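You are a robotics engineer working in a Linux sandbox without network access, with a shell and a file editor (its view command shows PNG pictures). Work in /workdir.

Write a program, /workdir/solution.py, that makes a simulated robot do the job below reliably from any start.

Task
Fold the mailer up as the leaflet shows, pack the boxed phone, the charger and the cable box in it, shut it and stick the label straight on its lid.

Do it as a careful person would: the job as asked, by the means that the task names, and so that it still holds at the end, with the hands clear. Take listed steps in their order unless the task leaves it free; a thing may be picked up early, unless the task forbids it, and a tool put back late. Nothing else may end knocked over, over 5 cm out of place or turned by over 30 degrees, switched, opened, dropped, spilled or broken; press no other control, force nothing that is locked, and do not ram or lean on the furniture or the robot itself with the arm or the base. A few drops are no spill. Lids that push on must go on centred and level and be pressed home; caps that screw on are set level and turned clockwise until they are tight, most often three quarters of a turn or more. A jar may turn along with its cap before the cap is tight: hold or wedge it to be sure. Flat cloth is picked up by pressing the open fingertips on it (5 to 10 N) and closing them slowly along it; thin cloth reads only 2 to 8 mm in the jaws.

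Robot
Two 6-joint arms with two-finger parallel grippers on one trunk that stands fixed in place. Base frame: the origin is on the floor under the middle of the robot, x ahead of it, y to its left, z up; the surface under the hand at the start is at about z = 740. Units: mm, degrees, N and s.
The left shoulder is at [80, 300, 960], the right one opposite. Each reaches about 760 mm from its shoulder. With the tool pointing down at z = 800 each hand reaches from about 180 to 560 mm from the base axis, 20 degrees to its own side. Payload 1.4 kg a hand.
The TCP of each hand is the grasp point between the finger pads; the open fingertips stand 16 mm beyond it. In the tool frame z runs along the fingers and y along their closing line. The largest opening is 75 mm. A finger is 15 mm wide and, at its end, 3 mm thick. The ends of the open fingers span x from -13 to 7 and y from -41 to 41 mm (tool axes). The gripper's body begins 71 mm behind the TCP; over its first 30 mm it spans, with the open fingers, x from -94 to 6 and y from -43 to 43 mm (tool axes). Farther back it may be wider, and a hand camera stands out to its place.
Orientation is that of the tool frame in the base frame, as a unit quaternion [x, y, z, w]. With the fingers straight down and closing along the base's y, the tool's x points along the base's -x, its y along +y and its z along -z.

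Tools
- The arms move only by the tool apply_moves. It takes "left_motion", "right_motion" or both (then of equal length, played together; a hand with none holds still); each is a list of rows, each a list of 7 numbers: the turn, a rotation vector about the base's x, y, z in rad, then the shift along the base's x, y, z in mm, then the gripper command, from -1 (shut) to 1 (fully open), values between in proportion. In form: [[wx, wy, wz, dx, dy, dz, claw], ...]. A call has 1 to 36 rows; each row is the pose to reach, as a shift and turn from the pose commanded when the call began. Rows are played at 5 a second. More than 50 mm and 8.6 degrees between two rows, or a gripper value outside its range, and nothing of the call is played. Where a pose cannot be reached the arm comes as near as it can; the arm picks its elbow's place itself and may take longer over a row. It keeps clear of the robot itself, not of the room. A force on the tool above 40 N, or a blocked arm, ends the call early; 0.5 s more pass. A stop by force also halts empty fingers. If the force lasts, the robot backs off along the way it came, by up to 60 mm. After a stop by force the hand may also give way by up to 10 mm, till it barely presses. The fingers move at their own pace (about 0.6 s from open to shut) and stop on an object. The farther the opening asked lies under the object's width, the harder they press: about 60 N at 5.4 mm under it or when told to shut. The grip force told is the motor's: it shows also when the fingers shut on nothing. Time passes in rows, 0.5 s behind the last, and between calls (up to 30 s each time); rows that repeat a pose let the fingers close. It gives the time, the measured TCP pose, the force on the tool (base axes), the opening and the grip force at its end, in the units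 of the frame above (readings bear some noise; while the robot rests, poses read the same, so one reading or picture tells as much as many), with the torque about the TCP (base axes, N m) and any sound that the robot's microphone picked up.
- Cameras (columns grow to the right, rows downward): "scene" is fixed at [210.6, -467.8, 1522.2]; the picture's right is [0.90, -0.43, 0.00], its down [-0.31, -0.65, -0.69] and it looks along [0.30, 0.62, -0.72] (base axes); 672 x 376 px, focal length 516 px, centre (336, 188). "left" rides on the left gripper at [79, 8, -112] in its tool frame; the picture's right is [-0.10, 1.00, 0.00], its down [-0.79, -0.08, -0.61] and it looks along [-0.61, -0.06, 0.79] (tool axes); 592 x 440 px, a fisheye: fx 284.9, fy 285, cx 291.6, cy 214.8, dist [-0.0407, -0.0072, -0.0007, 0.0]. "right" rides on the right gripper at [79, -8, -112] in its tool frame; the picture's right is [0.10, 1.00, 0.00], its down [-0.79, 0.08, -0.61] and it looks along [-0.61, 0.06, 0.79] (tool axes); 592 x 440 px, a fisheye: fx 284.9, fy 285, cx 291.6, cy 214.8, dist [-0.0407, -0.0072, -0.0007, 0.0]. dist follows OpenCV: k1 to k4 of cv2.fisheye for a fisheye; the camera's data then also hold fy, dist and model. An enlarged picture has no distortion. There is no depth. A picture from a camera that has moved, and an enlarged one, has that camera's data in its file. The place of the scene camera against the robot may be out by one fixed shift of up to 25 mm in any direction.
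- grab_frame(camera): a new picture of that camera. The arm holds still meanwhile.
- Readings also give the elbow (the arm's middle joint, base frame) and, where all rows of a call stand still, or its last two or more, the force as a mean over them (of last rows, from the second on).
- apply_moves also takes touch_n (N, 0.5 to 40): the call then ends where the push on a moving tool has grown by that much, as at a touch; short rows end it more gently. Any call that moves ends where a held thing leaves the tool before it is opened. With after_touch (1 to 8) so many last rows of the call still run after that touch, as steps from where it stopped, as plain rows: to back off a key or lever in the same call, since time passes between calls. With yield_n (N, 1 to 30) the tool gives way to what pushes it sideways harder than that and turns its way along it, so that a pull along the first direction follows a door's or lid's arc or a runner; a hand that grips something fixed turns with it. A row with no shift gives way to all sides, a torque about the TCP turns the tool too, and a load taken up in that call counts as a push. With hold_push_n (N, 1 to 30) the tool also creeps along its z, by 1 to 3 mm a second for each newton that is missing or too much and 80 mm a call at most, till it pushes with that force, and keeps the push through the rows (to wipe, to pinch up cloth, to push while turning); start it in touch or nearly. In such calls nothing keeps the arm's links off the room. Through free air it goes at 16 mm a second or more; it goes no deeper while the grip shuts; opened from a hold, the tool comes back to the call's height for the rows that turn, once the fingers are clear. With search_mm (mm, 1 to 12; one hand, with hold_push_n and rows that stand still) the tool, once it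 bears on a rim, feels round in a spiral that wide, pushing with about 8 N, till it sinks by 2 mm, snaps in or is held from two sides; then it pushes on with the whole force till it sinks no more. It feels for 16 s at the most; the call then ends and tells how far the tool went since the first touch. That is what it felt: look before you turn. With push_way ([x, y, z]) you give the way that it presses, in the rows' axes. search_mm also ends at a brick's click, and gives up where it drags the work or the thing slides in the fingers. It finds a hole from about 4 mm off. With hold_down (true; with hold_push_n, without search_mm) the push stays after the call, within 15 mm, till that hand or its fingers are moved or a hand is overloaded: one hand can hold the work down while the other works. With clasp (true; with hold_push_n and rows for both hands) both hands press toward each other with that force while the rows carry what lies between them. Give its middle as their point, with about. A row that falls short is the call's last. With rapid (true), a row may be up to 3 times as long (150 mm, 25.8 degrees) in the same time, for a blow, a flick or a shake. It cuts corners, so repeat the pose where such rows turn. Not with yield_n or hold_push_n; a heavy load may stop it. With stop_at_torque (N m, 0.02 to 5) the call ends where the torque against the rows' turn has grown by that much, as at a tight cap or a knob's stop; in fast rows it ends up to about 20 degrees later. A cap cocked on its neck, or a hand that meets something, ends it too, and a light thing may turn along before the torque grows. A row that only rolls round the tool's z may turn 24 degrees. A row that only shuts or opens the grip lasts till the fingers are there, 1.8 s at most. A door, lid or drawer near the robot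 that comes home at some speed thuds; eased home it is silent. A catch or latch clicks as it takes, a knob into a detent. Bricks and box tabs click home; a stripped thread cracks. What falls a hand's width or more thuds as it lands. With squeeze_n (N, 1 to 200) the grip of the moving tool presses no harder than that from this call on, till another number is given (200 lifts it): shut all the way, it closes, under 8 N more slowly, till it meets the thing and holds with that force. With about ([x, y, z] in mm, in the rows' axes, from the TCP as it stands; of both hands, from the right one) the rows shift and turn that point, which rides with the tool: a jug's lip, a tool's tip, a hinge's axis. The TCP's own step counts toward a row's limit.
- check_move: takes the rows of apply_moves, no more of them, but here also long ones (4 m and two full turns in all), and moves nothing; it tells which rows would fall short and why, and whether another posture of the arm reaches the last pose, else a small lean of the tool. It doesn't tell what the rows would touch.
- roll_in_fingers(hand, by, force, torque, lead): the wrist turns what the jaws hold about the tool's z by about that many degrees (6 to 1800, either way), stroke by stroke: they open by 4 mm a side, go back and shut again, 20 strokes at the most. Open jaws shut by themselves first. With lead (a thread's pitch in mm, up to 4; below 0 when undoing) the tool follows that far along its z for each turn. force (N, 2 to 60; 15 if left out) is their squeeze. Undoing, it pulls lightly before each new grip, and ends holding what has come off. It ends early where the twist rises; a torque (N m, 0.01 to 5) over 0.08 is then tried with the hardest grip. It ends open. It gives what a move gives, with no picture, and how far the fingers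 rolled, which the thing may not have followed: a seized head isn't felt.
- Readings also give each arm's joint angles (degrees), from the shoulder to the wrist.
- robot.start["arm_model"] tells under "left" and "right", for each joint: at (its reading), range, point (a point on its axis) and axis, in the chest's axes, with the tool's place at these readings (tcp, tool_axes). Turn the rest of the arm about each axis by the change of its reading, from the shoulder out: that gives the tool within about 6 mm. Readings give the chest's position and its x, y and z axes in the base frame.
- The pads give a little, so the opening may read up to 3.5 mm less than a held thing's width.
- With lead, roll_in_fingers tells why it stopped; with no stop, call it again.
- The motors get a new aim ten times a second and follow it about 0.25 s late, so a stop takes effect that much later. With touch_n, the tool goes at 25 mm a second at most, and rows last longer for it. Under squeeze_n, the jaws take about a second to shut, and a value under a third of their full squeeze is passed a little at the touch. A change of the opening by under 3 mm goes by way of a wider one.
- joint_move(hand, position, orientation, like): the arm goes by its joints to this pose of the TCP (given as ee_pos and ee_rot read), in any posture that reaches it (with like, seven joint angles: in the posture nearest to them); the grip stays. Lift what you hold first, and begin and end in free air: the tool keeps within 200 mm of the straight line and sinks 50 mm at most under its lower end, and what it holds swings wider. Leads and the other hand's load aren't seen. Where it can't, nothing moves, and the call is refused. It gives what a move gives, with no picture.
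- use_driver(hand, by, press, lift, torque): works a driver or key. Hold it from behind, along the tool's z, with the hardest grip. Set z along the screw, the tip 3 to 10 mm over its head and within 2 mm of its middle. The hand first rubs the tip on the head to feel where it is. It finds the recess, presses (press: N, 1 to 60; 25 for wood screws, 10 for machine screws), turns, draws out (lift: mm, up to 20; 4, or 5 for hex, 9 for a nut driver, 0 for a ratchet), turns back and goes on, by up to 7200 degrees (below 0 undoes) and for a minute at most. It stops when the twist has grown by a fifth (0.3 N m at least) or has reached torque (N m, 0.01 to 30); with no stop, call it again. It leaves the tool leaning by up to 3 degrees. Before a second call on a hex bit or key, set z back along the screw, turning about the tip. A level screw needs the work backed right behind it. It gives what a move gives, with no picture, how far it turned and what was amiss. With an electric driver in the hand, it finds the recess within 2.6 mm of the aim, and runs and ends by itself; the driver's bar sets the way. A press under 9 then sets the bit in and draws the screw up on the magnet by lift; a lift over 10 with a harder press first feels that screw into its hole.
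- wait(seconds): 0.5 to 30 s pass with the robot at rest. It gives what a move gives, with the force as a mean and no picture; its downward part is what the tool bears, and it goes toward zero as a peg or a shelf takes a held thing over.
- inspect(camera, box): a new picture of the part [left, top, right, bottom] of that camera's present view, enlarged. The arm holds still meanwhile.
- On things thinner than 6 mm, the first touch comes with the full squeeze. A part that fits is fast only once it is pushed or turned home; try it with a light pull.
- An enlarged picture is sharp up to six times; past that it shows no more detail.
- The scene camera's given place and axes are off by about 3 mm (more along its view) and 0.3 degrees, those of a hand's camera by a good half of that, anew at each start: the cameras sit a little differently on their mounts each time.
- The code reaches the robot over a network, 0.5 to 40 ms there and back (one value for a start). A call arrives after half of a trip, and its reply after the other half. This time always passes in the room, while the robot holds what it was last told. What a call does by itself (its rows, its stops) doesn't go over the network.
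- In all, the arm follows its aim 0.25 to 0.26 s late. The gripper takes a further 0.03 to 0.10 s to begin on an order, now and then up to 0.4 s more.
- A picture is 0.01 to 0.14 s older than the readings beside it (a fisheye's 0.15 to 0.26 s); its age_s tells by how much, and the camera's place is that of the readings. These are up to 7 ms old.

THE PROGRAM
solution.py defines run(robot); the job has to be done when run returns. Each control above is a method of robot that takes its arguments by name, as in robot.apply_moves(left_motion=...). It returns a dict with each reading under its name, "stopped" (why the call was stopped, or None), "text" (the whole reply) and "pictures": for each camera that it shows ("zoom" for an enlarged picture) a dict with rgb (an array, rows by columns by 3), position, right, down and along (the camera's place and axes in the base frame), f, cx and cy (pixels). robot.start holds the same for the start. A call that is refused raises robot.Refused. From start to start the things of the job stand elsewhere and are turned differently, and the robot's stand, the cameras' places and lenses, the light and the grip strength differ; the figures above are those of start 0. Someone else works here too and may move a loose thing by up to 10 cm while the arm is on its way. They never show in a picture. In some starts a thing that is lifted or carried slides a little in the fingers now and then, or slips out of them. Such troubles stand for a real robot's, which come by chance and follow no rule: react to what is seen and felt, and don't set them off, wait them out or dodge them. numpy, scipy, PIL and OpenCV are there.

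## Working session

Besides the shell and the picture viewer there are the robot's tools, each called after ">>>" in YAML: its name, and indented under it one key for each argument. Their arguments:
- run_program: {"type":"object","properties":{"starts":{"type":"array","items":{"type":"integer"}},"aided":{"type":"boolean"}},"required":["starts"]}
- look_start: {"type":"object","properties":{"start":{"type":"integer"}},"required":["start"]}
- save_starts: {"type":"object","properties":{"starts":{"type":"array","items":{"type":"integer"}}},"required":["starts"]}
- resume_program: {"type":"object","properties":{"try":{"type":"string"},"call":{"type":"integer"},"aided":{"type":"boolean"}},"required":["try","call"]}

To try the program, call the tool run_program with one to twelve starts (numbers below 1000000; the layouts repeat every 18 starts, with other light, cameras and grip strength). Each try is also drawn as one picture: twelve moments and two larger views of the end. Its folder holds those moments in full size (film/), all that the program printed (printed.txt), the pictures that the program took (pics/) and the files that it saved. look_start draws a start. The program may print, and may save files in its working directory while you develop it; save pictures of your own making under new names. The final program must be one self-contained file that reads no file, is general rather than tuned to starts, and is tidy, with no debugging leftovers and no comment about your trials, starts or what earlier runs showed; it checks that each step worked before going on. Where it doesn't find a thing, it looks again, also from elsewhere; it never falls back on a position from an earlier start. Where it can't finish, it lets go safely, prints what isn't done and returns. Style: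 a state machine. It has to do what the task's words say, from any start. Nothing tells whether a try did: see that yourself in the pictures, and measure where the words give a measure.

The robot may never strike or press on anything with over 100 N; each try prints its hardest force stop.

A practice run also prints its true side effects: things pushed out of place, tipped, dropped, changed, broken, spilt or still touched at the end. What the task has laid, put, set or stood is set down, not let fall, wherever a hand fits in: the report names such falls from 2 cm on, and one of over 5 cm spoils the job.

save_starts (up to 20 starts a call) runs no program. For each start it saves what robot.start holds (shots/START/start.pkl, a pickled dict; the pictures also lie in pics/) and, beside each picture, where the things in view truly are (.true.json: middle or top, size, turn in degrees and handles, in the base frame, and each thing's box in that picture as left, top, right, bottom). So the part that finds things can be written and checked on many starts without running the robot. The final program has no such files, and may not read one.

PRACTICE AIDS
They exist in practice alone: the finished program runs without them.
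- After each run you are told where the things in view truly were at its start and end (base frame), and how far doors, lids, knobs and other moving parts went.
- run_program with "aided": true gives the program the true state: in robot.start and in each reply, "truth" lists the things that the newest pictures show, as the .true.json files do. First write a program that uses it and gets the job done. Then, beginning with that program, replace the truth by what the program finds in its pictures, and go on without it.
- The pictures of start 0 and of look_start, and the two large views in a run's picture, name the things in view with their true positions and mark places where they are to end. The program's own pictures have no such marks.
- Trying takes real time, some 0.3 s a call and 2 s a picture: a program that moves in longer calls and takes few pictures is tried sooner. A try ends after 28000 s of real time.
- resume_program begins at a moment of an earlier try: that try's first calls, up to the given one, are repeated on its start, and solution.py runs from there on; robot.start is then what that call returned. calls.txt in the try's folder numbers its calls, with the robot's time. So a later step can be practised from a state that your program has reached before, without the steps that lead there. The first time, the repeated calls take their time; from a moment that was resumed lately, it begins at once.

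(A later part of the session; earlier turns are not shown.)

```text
truly, parts that move: mailer tuck flap turns from 90 (shut) to 0 (open) degrees: -0 at the start, -0 to 105.7 on the way, 84.4 at the end; mailer lid turns from 90 (shut) to 0 (open) degrees: -0 at the start, -49.3 to 94.6 on the way, 94.6 at the end; mailer left lid wing turns from 90 (shut) to 0 (open) degrees: 0 at the start, 0 to 146.2 on the way, 89 at the end; mailer right inner wall turns from 90 (shut) to 0 (open) degrees: 0 at the start, 0 to 109.5 on the way, 98.5 at the end; mailer right back ear turns from 90 (shut) to 0 (open) degrees: 0 at the start, -61 to 144.9 on the way, 89.5 at the end; mailer right lid wing turns from 90 (shut) to 0 (open) degrees: 0 at the start, 0 to 151 on the way, 89 at the end; mailer right wall top turns from 90 (shut) to 0 (open) degrees: 0 at the start, 0 to 98.1 on the way, 80.7 at the end; mailer right outer wall turns from 90 (shut) to 0 (open) degrees: -0 at the start, -0.3 to 90.4 on the way, 89.6 at the end
The job is done.

start 51: the program ran to its end; ended at 1186 s after 628 calls; force stops 0; side effects: none; picture: runs/097_start51/film.png
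truly, at the start (base frame, mm): mailer middle [368.0, -25.0, 741.0], turned -97.0 degrees; boxed phone middle [305.0, 248.0, 750.0], turned 85.0 degrees; mailer inside top [372.0, -25.0, 743.0], turned -97.0 degrees; charger middle [595.0, 156.0, 753.0], turned 7.0 degrees; cable box middle [524.0, 247.0, 749.0], turned 107.0 degrees; label middle [393.0, -336.0, 815.0], turned -78.0 degrees; air blower middle [257.0, -498.0, 797.0], turned -90.0 degrees; dust brush middle [257.0, -564.0, 780.0], turned -90.0 degrees; sleeve middle [485.0, 610.0, 781.0], turned -90.0 degrees; yellow cloth middle [389.0, -547.0, 760.0], its own corners [[459.0, -584.0, 749.0], [385.0, -547.0, 741.0], [330.0, -559.0, 757.0], [365.0, -488.0, 752.0]], 19% lying open; spray bottle middle [257.0, -630.0, 796.0], turned -90.0 degrees; label feeder middle [434.0, -327.0, 777.0], turned -78.0 degrees; mailer right inner wall middle [345.0, -214.0, 741.0], turned to 0.0 degrees (shut 90.0, open 0.0); mailer right wall top middle [349.0, -182.0, 741.0], turned to 0.0 degrees (shut 90.0, open 0.0); red control board middle [615.0, 580.0, 760.0], turned -90.0 degrees; mailer right outer wall middle [353.0, -150.0, 741.0], turned to -0.0 degrees (shut 90.0, open 0.0)
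truly, at the end (base frame, mm): mailer middle [372.0, 19.0, 741.0], turned -91.0 degrees; label middle [393.0, -336.0, 815.0], turned -78.0 degrees; mailer lid middle [383.0, 18.0, 833.0], turned to 52.9 degrees (shut 90.0, open 0.0); mailer tuck flap middle [312.0, 20.0, 860.0], turned to 49.1 degrees (shut 90.0, open 0.0); mailer right lid wing middle [368.0, -67.0, 816.0], turned to 89.2 degrees (shut 90.0, open 0.0); mailer right wall top middle [370.0, -74.0, 801.0], turned to 86.2 degrees (shut 90.0, open 0.0); mailer left lid wing middle [371.0, 102.0, 816.0], turned to 93.3 degrees (shut 90.0, open 0.0); mailer left wall top middle [374.0, 112.0, 801.0], turned to 80.2 degrees (shut 90.0, open 0.0); mailer right inner wall middle [370.0, -71.0, 772.0], turned to 93.1 degrees (shut 90.0, open 0.0); mailer right outer wall middle [370.0, -78.0, 771.0], turned to 89.5 degrees (shut 90.0, open 0.0); mailer back wall middle [429.0, 17.0, 771.0], turned to 91.3 degrees (shut 90.0, open 0.0); mailer front wall middle [315.0, 20.0, 771.0], turned to 91.3 degrees (shut 90.0, open 0.0); mailer left outer wall middle [374.0, 115.0, 771.0], turned to 89.6 degrees (shut 90.0, open 0.0); label feeder middle [434.0, -327.0, 777.0], turned -78.0 degrees; leaflet middle [765.0, -110.0, 873.0], turned -86.0 degrees
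truly, parts that move: mailer right inner wall turns from 90 (shut) to 0 (open) degrees: 0 at the start, 0 to 109.3 on the way, 93.1 at the end; mailer right wall top turns from 90 (shut) to 0 (open) degrees: 0 at the start, 0 to 98 on the way, 86.2 at the end; mailer right outer wall turns from 90 (shut) to 0 (open) degrees: -0 at the start, -0.3 to 90.4 on the way, 89.5 at the end; mailer right front ear turns from 90 (shut) to 0 (open) degrees: -0 at the start, -18.3 to 143.2 on the way, 89.5 at the end; mailer right back ear turns from 90 (shut) to 0 (open) degrees: 0 at the start, -66.8 to 152.6 on the way, 89.5 at the end; mailer front wall turns from 90 (shut) to 0 (open) degrees: 0 at the start, 0 to 144.7 on the way, 91.3 at the end; mailer back wall turns from 90 (shut) to 0 (open) degrees: -0 at the start, -0 to 121 on the way, 91.3 at the end; mailer right lid wing turns from 90 (shut) to 0 (open) degrees: 0 at the start, 0 to 151.8 on the way, 89.2 at the end
bend_flap: front=91 back=91 wingR=89 lid=53 flap=49 wingL=93

start 52: the program ran to its end; ended at 1451 s after 697 calls; force stops 0; side effects: none; picture: runs/097_start52/film.png
truly, at the start (base frame, mm): mailer middle [467.0, 133.0, 741.0], turned -100.0 degrees; boxed phone middle [614.0, 490.0, 750.0], turned -148.0 degrees; mailer inside top [471.0, 132.0, 743.0], turned -100.0 degrees; charger middle [382.0, 364.0, 753.0], turned -105.0 degrees; cable box middle [728.0, 329.0, 749.0], turned 109.0 degrees; label middle [566.0, -164.0, 815.0], turned -86.0 degrees; mailer right front ear middle [363.0, 31.0, 741.0], turned to -0.0 degrees (shut 90.0, open 0.0); mailer right wall top middle [440.0, -24.0, 741.0], turned to 0.0 degrees (shut 90.0, open 0.0); mailer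 front wall middle [382.0, 148.0, 741.0], turned to 0.0 degrees (shut 90.0, open 0.0); mailer right outer wall middle [446.0, 9.0, 741.0], turned to -0.0 degrees (shut 90.0, open 0.0); mailer right inner wall middle [434.0, -56.0, 741.0], turned to 0.0 degrees (shut 90.0, open 0.0); mailer left front ear middle [403.0, 264.0, 741.0], turned to -0.0 degrees (shut 90.0, open 0.0); mailer left outer wall middle [489.0, 257.0, 741.0], turned to -0.0 degrees (shut 90.0, open 0.0); mailer left wall top middle [494.0, 289.0, 741.0], turned to 0.0 degrees (shut 90.0, open 0.0); mailer right back ear middle [531.0, 1.0, 741.0], turned to 0.0 degrees (shut 90.0, open 0.0); mailer left inner wall middle [500.0, 321.0, 741.0], turned to 0.0 degrees (shut 90.0, open 0.0)
truly, at the end (base frame, mm): label middle [356.0, -68.0, 800.0], turned -92.0 degrees; air blower middle [357.0, -348.0, 797.0], turned -90.0 degrees; mailer right wall top middle [351.0, -139.0, 801.0], turned to 80.7 degrees (shut 90.0, open 0.0); dust brush middle [357.0, -414.0, 780.0], turned -90.0 degrees; mailer right front ear middle [316.0, -138.0, 772.0], turned to 89.5 degrees (shut 90.0, open 0.0); mailer right outer wall middle [351.0, -142.0, 771.0], turned to 89.6 degrees (shut 90.0, open 0.0); mailer right inner wall middle [351.0, -135.0, 773.0], turned to 98.5 degrees (shut 90.0, open 0.0); mailer right lid wing middle [351.0, -131.0, 776.0], turned to 89.0 degrees (shut 90.0, open 0.0); spray bottle middle [357.0, -480.0, 796.0], turned -90.0 degrees; yellow cloth middle [489.0, -397.0, 760.0], its own corners [[559.0, -434.0, 749.0], [485.0, -397.0, 741.0], [430.0, -409.0, 757.0], [465.0, -338.0, 752.0]], 19% lying open; mailer lid middle [353.0, -45.0, 798.0], turned to 91.2 degrees (shut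 90.0, open 0.0); mailer left wall top middle [354.0, 48.0, 801.0], turned to 81.3 degrees (shut 90.0, open 0.0); mailer tuck flap middle [297.0, -45.0, 770.0], turned to 88.3 degrees (shut 90.0, open 0.0); mailer front wall middle [292.0, -44.0, 771.0], turned to 84.2 degrees (shut 90.0, open 0.0); mailer left front ear middle [319.0, 48.0, 772.0], turned to 89.5 degrees (shut 90.0, open 0.0); mailer left outer wall middle [354.0, 51.0, 771.0], turned to 89.6 degrees (shut 90.0, open 0.0)
truly, parts that move: mailer right front ear turns from 90 (shut) to 0 (open) degrees: -0 at the start, -13.9 to 149.6 on the way, 89.5 at the end; mailer right wall top turns from 90 (shut) to 0 (open) degrees: 0 at the start, 0 to 99.2 on the way, 80.7 at the end; mailer front wall turns from 90 (shut) to 0 (open) degrees: 0 at the start, 0 to 141.5 on the way, 84.2 at the end; mailer right outer wall turns from 90 (shut) to 0 (open) degrees: -0 at the start, -0 to 90.4 on the way, 89.6 at the end; mailer right inner wall turns from 90 (shut) to 0 (open) degrees: 0 at the start, 0 to 106.3 on the way, 98.5 at the end; mailer left front ear turns from 90 (shut) to 0 (open) degrees: -0 at the start, -13.9 to 147.4 on the way, 89.5 at the end; mailer left outer wall turns from 90 (shut) to 0 (open) degrees: -0 at the start, -0 to 90.4 on the way, 89.6 at the end; mailer left wall top turns from 90 (shut) to 0 (open) degrees: 0 at the start, 0 to 99.2 on the way, 81.3 at the end
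The job is done.

start 53: the program ran to its end; ended at 1248 s after 656 calls; force stops 0; side effects: none; picture: runs/097_start53/film.png
truly, at the start (base frame, mm): mailer middle [272.0, 4.0, 741.0], turned -114.0 degrees; boxed phone middle [386.0, 289.0, 750.0], turned -13.0 degrees; mailer inside top [276.0, 3.0, 743.0], turned -114.0 degrees; charger middle [600.0, 199.0, 753.0], turned 106.0 degrees; cable box middle [498.0, 133.0, 749.0], turned 142.0 degrees; label middle [430.0, -374.0, 815.0], turned -97.0 degrees; mailer right back ear middle [303.0, -139.0, 741.0], turned to 0.0 degrees (shut 90.0, open 0.0); mailer back wall middle [352.0, -31.0, 741.0], turned to -0.0 degrees (shut 90.0, open 0.0); mailer right outer wall middle [221.0, -111.0, 741.0], turned to -0.0 degrees (shut 90.0, open 0.0); mailer right lid wing middle [387.0, -164.0, 741.0], turned to 0.0 degrees (shut 90.0, open 0.0); mailer right wall top middle [208.0, -141.0, 741.0], turned to 0.0 degrees (shut 90.0, open 0.0); mailer lid middle [430.0, -66.0, 741.0], turned to -0.0 degrees (shut 90.0, open 0.0); mailer right inner wall middle [195.0, -171.0, 741.0], turned to 0.0 degrees (shut 90.0, open 0.0); mailer left front ear middle [242.0, 147.0, 741.0], turned to -0.0 degrees (shut 90.0, open 0.0); mailer left wall top middle [336.0, 149.0, 741.0], turned to 0.0 degrees (shut 90.0, open 0.0); mailer left outer wall middle [323.0, 119.0, 741.0], turned to -0.0 degrees (shut 90.0, open 0.0)
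truly, at the end (base frame, mm): mailer middle [395.0, -65.0, 741.0], turned -91.0 degrees; label middle [407.0, -90.0, 800.0], turned -94.0 degrees; mailer right wall top middle [393.0, -158.0, 801.0], turned to 80.5 degrees (shut 90.0, open 0.0); mailer right front ear middle [360.0, -157.0, 771.0], turned to 89.5 degrees (shut 90.0, open 0.0); mailer right outer wall middle [393.0, -161.0, 771.0], turned to 89.6 degrees (shut 90.0, open 0.0); mailer right inner wall middle [393.0, -154.0, 773.0], turned to 98.7 degrees (shut 90.0, open 0.0); mailer right lid wing middle [394.0, -149.0, 776.0], turned to 91.3 degrees (shut 90.0, open 0.0); label feeder middle [470.0, -379.0, 777.0], turned -97.0 degrees; mailer lid middle [395.0, -65.0, 798.0], turned to 91.1 degrees (shut 90.0, open 0.0); mailer front wall middle [336.0, -64.0, 771.0], turned to 86.8 degrees (shut 90.0, open 0.0); mailer tuck flap middle [340.0, -64.0, 770.0], turned to 88.4 degrees (shut 90.0, open 0.0); mailer left wall top middle [397.0, 29.0, 801.0], turned to 80.5 degrees (shut 90.0, open 0.0); mailer back wall middle [452.0, -66.0, 771.0], turned to 91.3 degrees (shut 90.0, open 0.0); mailer left outer wall middle [397.0, 32.0, 771.0], turned to 89.6 degrees (shut 90.0, open 0.0); air blower middle [207.0, -548.0, 797.0], turned -90.0 degrees; mailer left inner wall middle [396.0, 25.0, 773.0], turned to 98.8 degrees (shut 90.0, open 0.0)
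truly, parts that move: mailer right back ear turns from 90 (shut) to 0 (open) degrees: 0 at the start, -34.1 to 151.8 on the way, 89.5 at the end; mailer back wall turns from 90 (shut) to 0 (open) degrees: -0 at the start, -0.1 to 149.9 on the way, 91.3 at the end; mailer right outer wall turns from 90 (shut) to 0 (open) degrees: -0 at the start, -0 to 90.6 on the way, 89.6 at the end; mailer right lid wing turns from 90 (shut) to 0 (open) degrees: 0 at the start, -0.8 to 155.1 on the way, 91.3 at the end; mailer right wall top turns from 90 (shut) to 0 (open) degrees: 0 at the start, 0 to 98.2 on the way, 80.5 at the end; mailer lid turns from 90 (shut) to 0 (open) degrees: -0 at the start, -39.7 to 91.1 on the way, 91.1 at the end; mailer right inner wall turns from 90 (shut) to 0 (open) degrees: 0 at the start, 0 to 110.5 on the way, 98.7 at the end; mailer left front ear turns from 90 (shut) to 0 (open) degrees: -0 at the start, -14.6 to 144.2 on the way, 89.5 at the end
The job is done.

start 37: the program ran to its end; ended at 1500 s after 695 calls; force stops 0; side effects: none; picture: runs/097_start37/film.png
truly, at the start (base frame, mm): mailer middle [510.0, -60.0, 741.0], turned 84.0 degrees; boxed phone middle [361.0, 300.0, 750.0], turned -83.0 degrees; mailer inside top [506.0, -60.0, 743.0], turned 84.0 degrees; charger middle [532.0, 230.0, 753.0], turned -24.0 degrees; cable box middle [327.0, 186.0, 749.0], turned 89.0 degrees; label middle [448.0, -365.0, 815.0], turned -105.0 degrees; mailer left lid wing middle [326.0, -147.0, 741.0], turned to 0.0 degrees (shut 90.0, open 0.0); mailer lid middle [339.0, -41.0, 741.0], turned to -0.0 degrees (shut 90.0, open 0.0); mailer left back ear middle [411.0, -168.0, 741.0], turned to 0.0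 degrees (shut 90.0, open 0.0); mailer right lid wing middle [350.0, 65.0, 741.0], turned to 0.0 degrees (shut 90.0, open 0.0); mailer tuck flap middle [257.0, -32.0, 741.0], turned to -0.0 degrees (shut 90.0, open 0.0); mailer right back ear middle [438.0, 67.0, 741.0], turned to 0.0 degrees (shut 90.0, open 0.0); mailer back wall middle [423.0, -51.0, 741.0], turned to -0.0 degrees (shut 90.0, open 0.0); mailer right inner wall middle [532.0, 129.0, 741.0], turned to 0.0 degrees (shut 90.0, open 0.0); mailer right wall top middle [528.0, 97.0, 741.0], turned to 0.0 degrees (shut 90.0, open 0.0); mailer left outer wall middle [496.0, -186.0, 741.0], turned to -0.0 degrees (shut 90.0, open 0.0)
truly, at the end (base frame, mm): mailer middle [417.0, -19.0, 741.0], turned -91.0 degrees; label middle [428.0, -40.0, 800.0], turned -91.0 degrees; mailer lid middle [418.0, -19.0, 798.0], turned to 91.1 degrees (shut 90.0, open 0.0); mailer right wall top middle [416.0, -112.0, 801.0], turned to 80.9 degrees (shut 90.0, open 0.0); mailer tuck flap middle [362.0, -19.0, 770.0], turned to 88.4 degrees (shut 90.0, open 0.0); mailer front wall middle [358.0, -18.0, 771.0], turned to 85.3 degrees (shut 90.0, open 0.0); mailer right lid wing middle [417.0, -105.0, 776.0], turned to 89.0 degrees (shut 90.0, open 0.0); mailer right front ear middle [382.0, -112.0, 772.0], turned to 89.5 degrees (shut 90.0, open 0.0); mailer right inner wall middle [416.0, -109.0, 773.0], turned to 98.3 degrees (shut 90.0, open 0.0); mailer right outer wall middle [416.0, -116.0, 771.0], turned to 89.6 degrees (shut 90.0, open 0.0); mailer back wall middle [474.0, -20.0, 771.0], turned to 91.3 degrees (shut 90.0, open 0.0); mailer left wall top middle [419.0, 74.0, 801.0], turned to 80.9 degrees (shut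 90.0, open 0.0); mailer left inner wall middle [419.0, 70.0, 773.0], turned to 98.4 degrees (shut 90.0, open 0.0); mailer left front ear middle [384.0, 74.0, 772.0], turned to 89.5 degrees (shut 90.0, open 0.0); mailer left outer wall middle [419.0, 77.0, 771.0], turned to 89.6 degrees (shut 90.0, open 0.0); label feeder middle [487.0, -376.0, 777.0], turned -106.0 degrees
truly, parts that move: mailer left lid wing turns from 90 (shut) to 0 (open) degrees: 0 at the start, -0.2 to 144.9 on the way, 88.9 at the end; mailer lid turns from 90 (shut) to 0 (open) degrees: -0 at the start, -46.2 to 91.1 on the way, 91.1 at the end; mailer left back ear turns from 90 (shut) to 0 (open) degrees: 0 at the start, -54 to 148.3 on the way, 89.5 at the end; mailer right lid wing turns from 90 (shut) to 0 (open) degrees: 0 at the start, 0 to 147.5 on the way, 89 at the end; mailer tuck flap turns from 90 (shut) to 0 (open) degrees: -0 at the start, -5.1 to 123.6 on the way, 88.4 at the end; mailer right back ear turns from 90 (shut) to 0 (open) degrees: 0 at the start, -28 to 160.6 on the way, 89.5 at the end; mailer back wall turns from 90 (shut) to 0 (open) degrees: -0 at the start, -0.1 to 143.2 on the way, 91.3 at the end; mailer right inner wall turns from 90 (shut) to 0 (open) degrees: 0 at the start, 0 to 110.1 on the way, 98.3 at the end
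smooth_label: wingL=89 lid=91 wingR=89 flap=88 back=91 front

start 38: the program ran to its end; ended at 1258 s after 666 calls; force stops 0; side effects: none; picture: runs/097_start38/film.png
truly, at the start (base frame, mm): mailer middle [395.0, 83.0, 741.0], turned -125.0 degrees; boxed phone middle [358.0, 349.0, 750.0], turned -47.0 degrees; mailer inside top [398.0, 81.0, 743.0], turned -125.0 degrees; charger middle [566.0, 339.0, 753.0], turned 157.0 degrees; cable box middle [664.0, 366.0, 749.0], turned 148.0 degrees; label middle [375.0, -202.0, 815.0], turned -68.0 degrees; mailer right wall top middle [304.0, -47.0, 741.0], turned to 0.0 degrees (shut 90.0, open 0.0); mailer right outer wall middle [323.0, -20.0, 741.0], turned to -0.0 degrees (shut 90.0, open 0.0); mailer right front ear middle [257.0, 36.0, 741.0], turned to -0.0 degrees (shut 90.0, open 0.0); mailer right inner wall middle [285.0, -73.0, 741.0], turned to 0.0 degrees (shut 90.0, open 0.0); mailer left front ear middle [393.0, 230.0, 741.0], turned to -0.0 degrees (shut 90.0, open 0.0); mailer right back ear middle [397.0, -63.0, 741.0], turned to 0.0 degrees (shut 90.0, open 0.0); mailer front wall middle [324.0, 133.0, 741.0], turned to 0.0 degrees (shut 90.0, open 0.0); label feeder middle [412.0, -186.0, 777.0], turned -68.0 degrees; mailer back wall middle [466.0, 33.0, 741.0], turned to -0.0 degrees (shut 90.0, open 0.0); mailer left outer wall middle [467.0, 187.0, 741.0], turned to -0.0 degrees (shut 90.0, open 0.0)
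truly, at the end (base frame, mm): mailer middle [406.0, 17.0, 741.0], turned -88.0 degrees; boxed phone middle [411.0, 18.0, 753.0], turned -178.0 degrees; mailer inside top [410.0, 17.0, 743.0], turned -88.0 degrees; charger middle [428.0, 45.0, 776.0], turned 180.0 degrees; cable box middle [388.0, 48.0, 772.0], turned 1.0 degrees; label middle [375.0, -202.0, 815.0], turned -68.0 degrees; mailer lid middle [487.0, 20.0, 851.0], turned to -24.1 degrees (shut 90.0, open 0.0); mailer left wall top middle [402.0, 110.0, 801.0], turned to 82.9 degrees (shut 90.0, open 0.0); mailer left lid wing middle [483.0, 127.0, 852.0], turned to -0.3 degrees (shut 90.0, open 0.0); mailer left inner wall middle [402.0, 106.0, 772.0], turned to 96.3 degrees (shut 90.0, open 0.0); mailer left outer wall middle [402.0, 113.0, 771.0], turned to 89.5 degrees (shut 90.0, open 0.0); mailer front wall middle [347.0, 15.0, 771.0], turned to 86.6 degrees (shut 90.0, open 0.0); mailer left front ear middle [368.0, 109.0, 771.0], turned to 89.5 degrees (shut 90.0, open 0.0); mailer tuck flap middle [516.0, 21.0, 927.0], turned to 11.2 degrees (shut 90.0, open 0.0); mailer back wall middle [464.0, 19.0, 771.0], turned to 89.5 degrees (shut 90.0, open 0.0); mailer right wall top middle [409.0, -76.0, 800.0], turned to 93.6 degrees (shut 90.0, open 0.0)
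truly, parts that move: mailer right wall top turns from 90 (shut) to 0 (open) degrees: 0 at the start, -0.1 to 98.6 on the way, 93.6 at the end; mailer right outer wall turns from 90 (shut) to 0 (open) degrees: -0 at the start, -1 to 90.4 on the way, 89.5 at the end; mailer right front ear turns from 90 (shut) to 0 (open) degrees: -0 at the start, -12 to 141.9 on the way, 89.5 at the end; mailer right inner wall turns from 90 (shut) to 0 (open) degrees: 0 at the start, 0 to 110.3 on the way, 85.7 at the end; mailer left front ear turns from 90 (shut) to 0 (open) degrees: -0 at the start, -12 to 144.3 on the way, 89.5 at the end; mailer right back ear turns from 90 (shut) to 0 (open) degrees: 0 at the start, -63.4 to 144.8 on the way, 89.5 at the end; mailer front wall turns from 90 (shut) to 0 (open) degrees: 0 at the start, 0 to 142.1 on the way, 86.6 at the end; mailer back wall turns from 90 (shut) to 0 (open) degrees: -0 at the start, -0.1 to 158.9 on the way, 89.5 at the end
pack cable box: the cable box is out of reach

start 40: the program ran to its end; ended at 891 s after 442 calls; force stops 0; side effects: none; picture: runs/097_start40/film.png
truly, at the start (base frame, mm): mailer middle [271.0, -47.0, 741.0], turned -96.0 degrees; boxed phone middle [274.0, 269.0, 750.0], turned 97.0 degrees; mailer inside top [275.0, -47.0, 743.0], turned -96.0 degrees; charger middle [521.0, 208.0, 753.0], turned -2.0 degrees; cable box middle [400.0, 229.0, 749.0], turned 46.0 degrees; label middle [356.0, -353.0, 815.0], turned -58.0 degrees; mailer left inner wall middle [292.0, 143.0, 741.0], turned to 0.0 degrees (shut 90.0, open 0.0); mailer left wall top middle [288.0, 111.0, 741.0], turned to 0.0 degrees (shut 90.0, open 0.0); mailer left outer wall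 middle [285.0, 79.0, 741.0], turned to -0.0 degrees (shut 90.0, open 0.0); mailer front wall middle [184.0, -37.0, 741.0], turned to 0.0 degrees (shut 90.0, open 0.0); mailer right outer wall middle [257.0, -172.0, 741.0], turned to -0.0 degrees (shut 90.0, open 0.0); mailer back wall middle [357.0, -56.0, 741.0], turned to -0.0 degrees (shut 90.0, open 0.0); mailer right front ear middle [172.0, -155.0, 741.0], turned to -0.0 degrees (shut 90.0, open 0.0); mailer left back ear middle [369.0, 61.0, 741.0], turned to 0.0 degrees (shut 90.0, open 0.0); mailer left front ear middle [199.0, 80.0, 741.0], turned to -0.0 degrees (shut 90.0, open 0.0); mailer right wall top middle [253.0, -205.0, 741.0], turned to 0.0 degrees (shut 90.0, open 0.0)
truly, at the end (base frame, mm): mailer middle [381.0, 30.0, 741.0], turned -90.0 degrees; boxed phone middle [386.0, 28.0, 753.0], turned 0.0 degrees; mailer inside top [385.0, 30.0, 743.0], turned -90.0 degrees; charger middle [521.0, 208.0, 753.0], turned -2.0 degrees; cable box middle [423.0, 246.0, 749.0], turned 59.0 degrees; label middle [356.0, -353.0, 815.0], turned -58.0 degrees; mailer back wall middle [440.0, 30.0, 771.0], turned to 86.6 degrees (shut 90.0, open 0.0); mailer lid middle [470.0, 30.0, 849.0], turned to -27.1 degrees (shut 90.0, open 0.0); mailer front wall middle [322.0, 29.0, 771.0], turned to 86.9 degrees (shut 90.0, open 0.0); mailer left wall top middle [380.0, 123.0, 801.0], turned to 81.0 degrees (shut 90.0, open 0.0); mailer right wall top middle [382.0, -63.0, 801.0], turned to 80.3 degrees (shut 90.0, open 0.0); mailer left inner wall middle [380.0, 119.0, 773.0], turned to 98.3 degrees (shut 90.0, open 0.0); mailer left outer wall middle [380.0, 126.0, 771.0], turned to 89.6 degrees (shut 90.0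, open 0.0); mailer right inner wall middle [382.0, -60.0, 773.0], turned to 98.9 degrees (shut 90.0, open 0.0); mailer left back ear middle [414.0, 123.0, 771.0], turned to 89.5 degrees (shut 90.0, open 0.0); mailer left front ear middle [347.0, 123.0, 771.0], turned to 89.5 degrees (shut 90.0, open 0.0)
truly, parts that move: mailer left inner wall turns from 90 (shut) to 0 (open) degrees: 0 at the start, 0 to 109.7 on the way, 98.3 at the end; mailer left wall top turns from 90 (shut) to 0 (open) degrees: 0 at the start, 0 to 97.9 on the way, 81 at the end; mailer left outer wall turns from 90 (shut) to 0 (open) degrees: -0 at the start, -0.1 to 90.4 on the way, 89.6 at the end; mailer front wall turns from 90 (shut) to 0 (open) degrees: 0 at the start, 0 to 137 on the way, 86.9 at the end; mailer right outer wall turns from 90 (shut) to 0 (open) degrees: -0 at the start, -0 to 90.5 on the way, 89.6 at the end; mailer back wall turns from 90 (shut) to 0 (open) degrees: -0 at the start, -0 to 162.3 on the way, 86.6 at the end; mailer right front ear turns from 90 (shut) to 0 (open) degrees: -0 at the start, -4.5 to 143 on the way, 89.5 at the end; mailer left back ear turns from 90 (shut) to 0 (open) degrees: 0 at the start, -77.6 to 153.1 on the way, 89.5 at the end
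pack phone: front=87 back=87 lid=-27 flap=12 m-90,381,30 d[1

start 45: the program ran to its end; ended at 1393 s after 695 calls; force stops 0; side effects: none; picture: runs/097_start45/film.png
truly, at the start (base frame, mm): mailer middle [514.0, 127.0, 741.0], turned 69.0 degrees; boxed phone middle [287.0, 347.0, 750.0], turned -106.0 degrees; mailer inside top [510.0, 129.0, 743.0], turned 69.0 degrees; charger middle [438.0, 385.0, 753.0], turned -54.0 degrees; cable box middle [720.0, 364.0, 749.0], turned 127.0 degrees; label middle [255.0, -258.0, 815.0], turned -81.0 degrees; mailer right lid wing middle [391.0, 290.0, 741.0], turned to 0.0 degrees (shut 90.0, open 0.0); mailer left lid wing middle [313.0, 91.0, 741.0], turned to 0.0 degrees (shut 90.0, open 0.0); mailer tuck flap middle [277.0, 220.0, 741.0], turned to -0.0 degrees (shut 90.0, open 0.0); mailer lid middle [353.0, 190.0, 741.0], turned to -0.0 degrees (shut 90.0, open 0.0); mailer left back ear middle [391.0, 48.0, 741.0], turned to 0.0 degrees (shut 90.0, open 0.0); mailer right back ear middle [477.0, 269.0, 741.0], turned to 0.0 degrees (shut 90.0, open 0.0); mailer back wall middle [433.0, 159.0, 741.0], turned to -0.0 degrees (shut 90.0, open 0.0); mailer left inner wall middle [444.0, -51.0, 741.0], turned to 0.0 degrees (shut 90.0, open 0.0); mailer left wall top middle [456.0, -21.0, 741.0], turned to 0.0 degrees (shut 90.0, open 0.0); mailer left outer wall middle [468.0, 10.0, 741.0], turned to -0.0 degrees (shut 90.0, open 0.0)
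truly, at the end (base frame, mm): mailer middle [393.0, 177.0, 741.0], turned -99.0 degrees; boxed phone middle [390.0, 173.0, 753.0], turned 170.0 degrees; mailer inside top [397.0, 176.0, 743.0], turned -99.0 degrees; charger middle [409.0, 219.0, 776.0], turned 169.0 degrees; cable box middle [391.0, 148.0, 772.0], turned -11.0 degrees; label middle [369.0, 143.0, 882.0], turned -31.0 degrees; mailer tuck flap middle [363.0, 181.0, 872.0], turned to 82.7 degrees (shut 90.0, open 0.0); label feeder middle [295.0, -251.0, 777.0], turned -81.0 degrees; mailer left lid wing middle [416.0, 260.0, 830.0], turned to 86.8 degrees (shut 90.0, open 0.0); mailer left wall top middle [407.0, 269.0, 800.0], turned to 91.8 degrees (shut 90.0, open 0.0); mailer left front ear middle [374.0, 274.0, 771.0], turned to 89.5 degrees (shut 90.0, open 0.0); mailer lid middle [420.0, 173.0, 843.0], turned to 44.8 degrees (shut 90.0, open 0.0); air blower middle [257.0, -398.0, 797.0], turned -90.0 degrees; mailer left outer wall middle [408.0, 272.0, 771.0], turned to 89.5 degrees (shut 90.0, open 0.0); mailer left inner wall middle [407.0, 265.0, 771.0], turned to 87.5 degrees (shut 90.0, open 0.0); mailer front wall middle [335.0, 186.0, 771.0], turned to 86.9 degrees (shut 90.0, open 0.0)
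truly, parts that move: mailer right lid wing turns from 90 (shut) to 0 (open) degrees: 0 at the start, -0.8 to 160.6 on the way, 94.3 at the end; mailer left lid wing turns from 90 (shut) to 0 (open) degrees: 0 at the start, 0 to 138.9 on the way, 86.8 at the end; mailer tuck flap turns from 90 (shut) to 0 (open) degrees: -0 at the start, -0 to 144 on the way, 82.7 at the end; mailer lid turns from 90 (shut) to 0 (open) degrees: -0 at the start, -41.2 to 75.7 on the way, 44.8 at the end; mailer left back ear turns from 90 (shut) to 0 (open) degrees: 0 at the start, -36.4 to 148.2 on the way, 89.4 at the end; mailer right back ear turns from 90 (shut) to 0 (open) degrees: 0 at the start, -17 to 155.7 on the way, 89.5 at the end; mailer back wall turns from 90 (shut) to 0 (open) degrees: -0 at the start, -0.1 to 150.6 on the way, 84.7 at the end; mailer left inner wall turns from 90 (shut) to 0 (open) degrees: 0 at the start, -0.2 to 108.8 on the way, 87.5 at the end
smooth_label: the label is not on the lid

start 48: the program ran to its end; ended at 731 s after 394 calls; force stops 0; side effects: none; picture: runs/097_start48/film.png
truly, at the start (base frame, mm): mailer middle [263.0, 167.0, 741.0], turned -84.0 degrees; boxed phone middle [473.0, 369.0, 750.0], turned -78.0 degrees; mailer inside top [267.0, 167.0, 743.0], turned -84.0 degrees; charger middle [415.0, 500.0, 753.0], turned 158.0 degrees; cable box middle [643.0, 395.0, 749.0], turned 166.0 degrees; label middle [227.0, -164.0, 815.0], turned -118.0 degrees; mailer right wall top middle [279.0, 9.0, 741.0], turned to 0.0 degrees (shut 90.0, open 0.0); mailer right inner wall middle [282.0, -23.0, 741.0], turned to 0.0 degrees (shut 90.0, open 0.0); mailer right outer wall middle [276.0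, 42.0, 741.0], turned to -0.0 degrees (shut 90.0, open 0.0); mailer right front ear middle [190.0, 41.0, 741.0], turned to -0.0 degrees (shut 90.0, open 0.0); mailer right back ear middle [360.0, 58.0, 741.0], turned to 0.0 degrees (shut 90.0, open 0.0); mailer left back ear middle [337.0, 293.0, 741.0], turned to 0.0 degrees (shut 90.0, open 0.0); mailer left inner wall middle [244.0, 357.0, 741.0], turned to 0.0 degrees (shut 90.0, open 0.0); mailer left wall top middle [248.0, 325.0, 741.0], turned to 0.0 degrees (shut 90.0, open 0.0); mailer left outer wall middle [251.0, 292.0, 741.0], turned to -0.0 degrees (shut 90.0, open 0.0); label feeder middle [263.0, -183.0, 777.0], turned -118.0 degrees
truly, at the end (base frame, mm): mailer middle [370.0, 111.0, 741.0], turned -94.0 degrees; boxed phone middle [473.0, 371.0, 750.0], turned -80.0 degrees; mailer inside top [374.0, 111.0, 743.0], turned -94.0 degrees; charger middle [415.0, 500.0, 753.0], turned 158.0 degrees; cable box middle [643.0, 395.0, 749.0], turned 166.0 degrees; label middle [227.0, -164.0, 815.0], turned -118.0 degrees; mailer left front ear middle [319.0, 234.0, 769.0], turned to -0.3 degrees (shut 90.0, open 0.0); mailer right inner wall middle [362.0, 0.0, 811.0], turned to 33.0 degrees (shut 90.0, open 0.0); mailer right lid wing middle [451.0, -3.0, 851.0], turned to -1.2 degrees (shut 90.0, open 0.0); mailer right wall top middle [360.0, -23.0, 789.0], turned to 57.8 degrees (shut 90.0, open 0.0); mailer front wall middle [310.0, 116.0, 771.0], turned to 83.1 degrees (shut 90.0, open 0.0); mailer left outer wall middle [380.0, 237.0, 742.0], turned to 0.1 degrees (shut 90.0, open 0.0); mailer left wall top middle [383.0, 269.0, 742.0], turned to 0.8 degrees (shut 90.0, open 0.0); mailer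 right outer wall middle [361.0, -5.0, 764.0], turned to 48.5 degrees (shut 90.0, open 0.0); mailer right back ear middle [398.0, 13.0, 772.0], turned to 84.5 degrees (shut 90.0, open 0.0); mailer right front ear middle [327.0, 17.0, 773.0], turned to 80.4 degrees (shut 90.0, open 0.0)
truly, parts that move: mailer right wall top turns from 90 (shut) to 0 (open) degrees: 0 at the start, 0 to 98.8 on the way, 57.8 at the end; mailer right inner wall turns from 90 (shut) to 0 (open) degrees: 0 at the start, 0 to 61 on the way, 33 at the end; mailer right outer wall turns from 90 (shut) to 0 (open) degrees: -0 at the start, -0.1 to 90.5 on the way, 48.5 at the end; mailer right front ear turns from 90 (shut) to 0 (open) degrees: -0 at the start, -8.7 to 134.6 on the way, 80.4 at the end; mailer right back ear turns from 90 (shut) to 0 (open) degrees: 0 at the start, -38.5 to 148.4 on the way, 84.5 at the end; mailer left back ear turns from 90 (shut) to 0 (open) degrees: 0 at the start, -18.3 to 0.1 on the way, -17.9 at the end; mailer left inner wall turns from 90 (shut) to 0 (open) degrees: 0 at the start, 0 to 0 on the way, -0 at the end; mailer left wall top turns from 90 (shut) to 0 (open) degrees: 0 at the start, 0 to 7.2 on the way, 0.8 at the end
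make_side R: topR=58 innerR=33 outerR=48 feR=80 beR=84 beL=-

start 50: the program ran to its end; ended at 1093 s after 579 calls; force stops 0; side effects: none; picture: runs/097_start50/film.png
truly, at the start (base frame, mm): mailer middle [352.0, -62.0, 741.0], turned 14.0 degrees; boxed phone middle [299.0, 326.0, 750.0], turned -86.0 degrees; mailer inside top [351.0, -58.0, 743.0], turned 14.0 degrees; charger middle [501.0, 255.0, 753.0], turned -21.0 degrees; cable box middle [525.0, 397.0, 749.0], turned -116.0 degrees; label middle [225.0, -308.0, 815.0], turned -119.0 degrees; mailer left outer wall middle [229.0, -93.0, 741.0], turned to -0.0 degrees (shut 90.0, open 0.0); mailer left wall top middle [198.0, -101.0, 741.0], turned to -0.0 degrees (shut 90.0, open 0.0); mailer left back ear middle [216.0, -8.0, 741.0], turned to 0.0 degrees (shut 90.0, open 0.0); mailer left front ear middle [258.0, -174.0, 741.0], turned to -0.0 degrees (shut 90.0, open 0.0); mailer left inner wall middle [166.0, -108.0, 741.0], turned to 0.0 degrees (shut 90.0, open 0.0); mailer back wall middle [331.0, 22.0, 741.0], turned to -0.0 degrees (shut 90.0, open 0.0); mailer front wall middle [373.0, -147.0, 741.0], turned to 0.0 degrees (shut 90.0, open 0.0); mailer left lid wing middle [207.0, 80.0, 741.0], turned to 0.0 degrees (shut 90.0, open 0.0); mailer lid middle [310.0, 105.0, 741.0], turned to -0.0 degrees (shut 90.0, open 0.0); label feeder middle [260.0, -328.0, 777.0], turned -119.0 degrees
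truly, at the end (base frame, mm): mailer middle [440.0, -13.0, 741.0], turned -96.0 degrees; boxed phone middle [442.0, -12.0, 753.0], turned 175.0 degrees; charger middle [453.0, 43.0, 776.0], turned -6.0 degrees; cable box middle [442.0, -36.0, 772.0], turned 175.0 degrees; label middle [225.0, -308.0, 815.0], turned -119.0 degrees; mailer right lid wing middle [429.0, -96.0, 815.0], turned to 92.8 degrees (shut 90.0, open 0.0); mailer lid middle [450.0, -14.0, 832.0], turned to 53.9 degrees (shut 90.0, open 0.0); mailer tuck flap middle [380.0, -6.0, 859.0], turned to 47.0 degrees (shut 90.0, open 0.0); mailer right wall top middle [431.0, -105.0, 801.0], turned to 81.4 degrees (shut 90.0, open 0.0); mailer right inner wall middle [431.0, -101.0, 773.0], turned to 97.8 degrees (shut 90.0, open 0.0); mailer right outer wall middle [430.0, -109.0, 771.0], turned to 89.6 degrees (shut 90.0, open 0.0); mailer right back ear middle [462.0, -108.0, 769.0], turned to 89.5 degrees (shut 90.0, open 0.0); mailer right front ear middle [397.0, -102.0, 771.0], turned to 89.5 degrees (shut 90.0, open 0.0); mailer back wall middle [497.0, -18.0, 771.0], turned to 91.3 degrees (shut 90.0, open 0.0); mailer front wall middle [382.0, -6.0, 771.0], turned to 87.4 degrees (shut 90.0, open 0.0); mailer left lid wing middle [446.0, 73.0, 815.0], turned to 88.0 degrees (shut 90.0, open 0.0)
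truly, parts that move: mailer left outer wall turns from 90 (shut) to 0 (open) degrees: -0 at the start, -0 to 90.4 on the way, 89.6 at the end; mailer left wall top turns from 90 (shut) to 0 (open) degrees: -0 at the start, -0 to 98.6 on the way, 92.2 at the end; mailer left back ear turns from 90 (shut) to 0 (open) degrees: 0 at the start, -70.7 to 146.8 on the way, 89.5 at the end; mailer left front ear turns from 90 (shut) to 0 (open) degrees: -0 at the start, -12.1 to 148.8 on the way, 89.5 at the end; mailer left inner wall turns from 90 (shut) to 0 (open) degrees: 0 at the start, 0 to 109.5 on the way, 98.8 at the end; mailer back wall turns from 90 (shut) to 0 (open) degrees: -0 at the start, -0.1 to 161 on the way, 91.3 at the end; mailer front wall turns from 90 (shut) to 0 (open) degrees: 0 at the start, 0 to 142.2 on the way, 87.4 at the end; mailer left lid wing turns from 90 (shut) to 0 (open) degrees: 0 at the start, 0 to 141.8 on the way, 88 at the end
bend_flap: back=91 front=87 wingL=88 lid=54 flap=47 wingR=93
```

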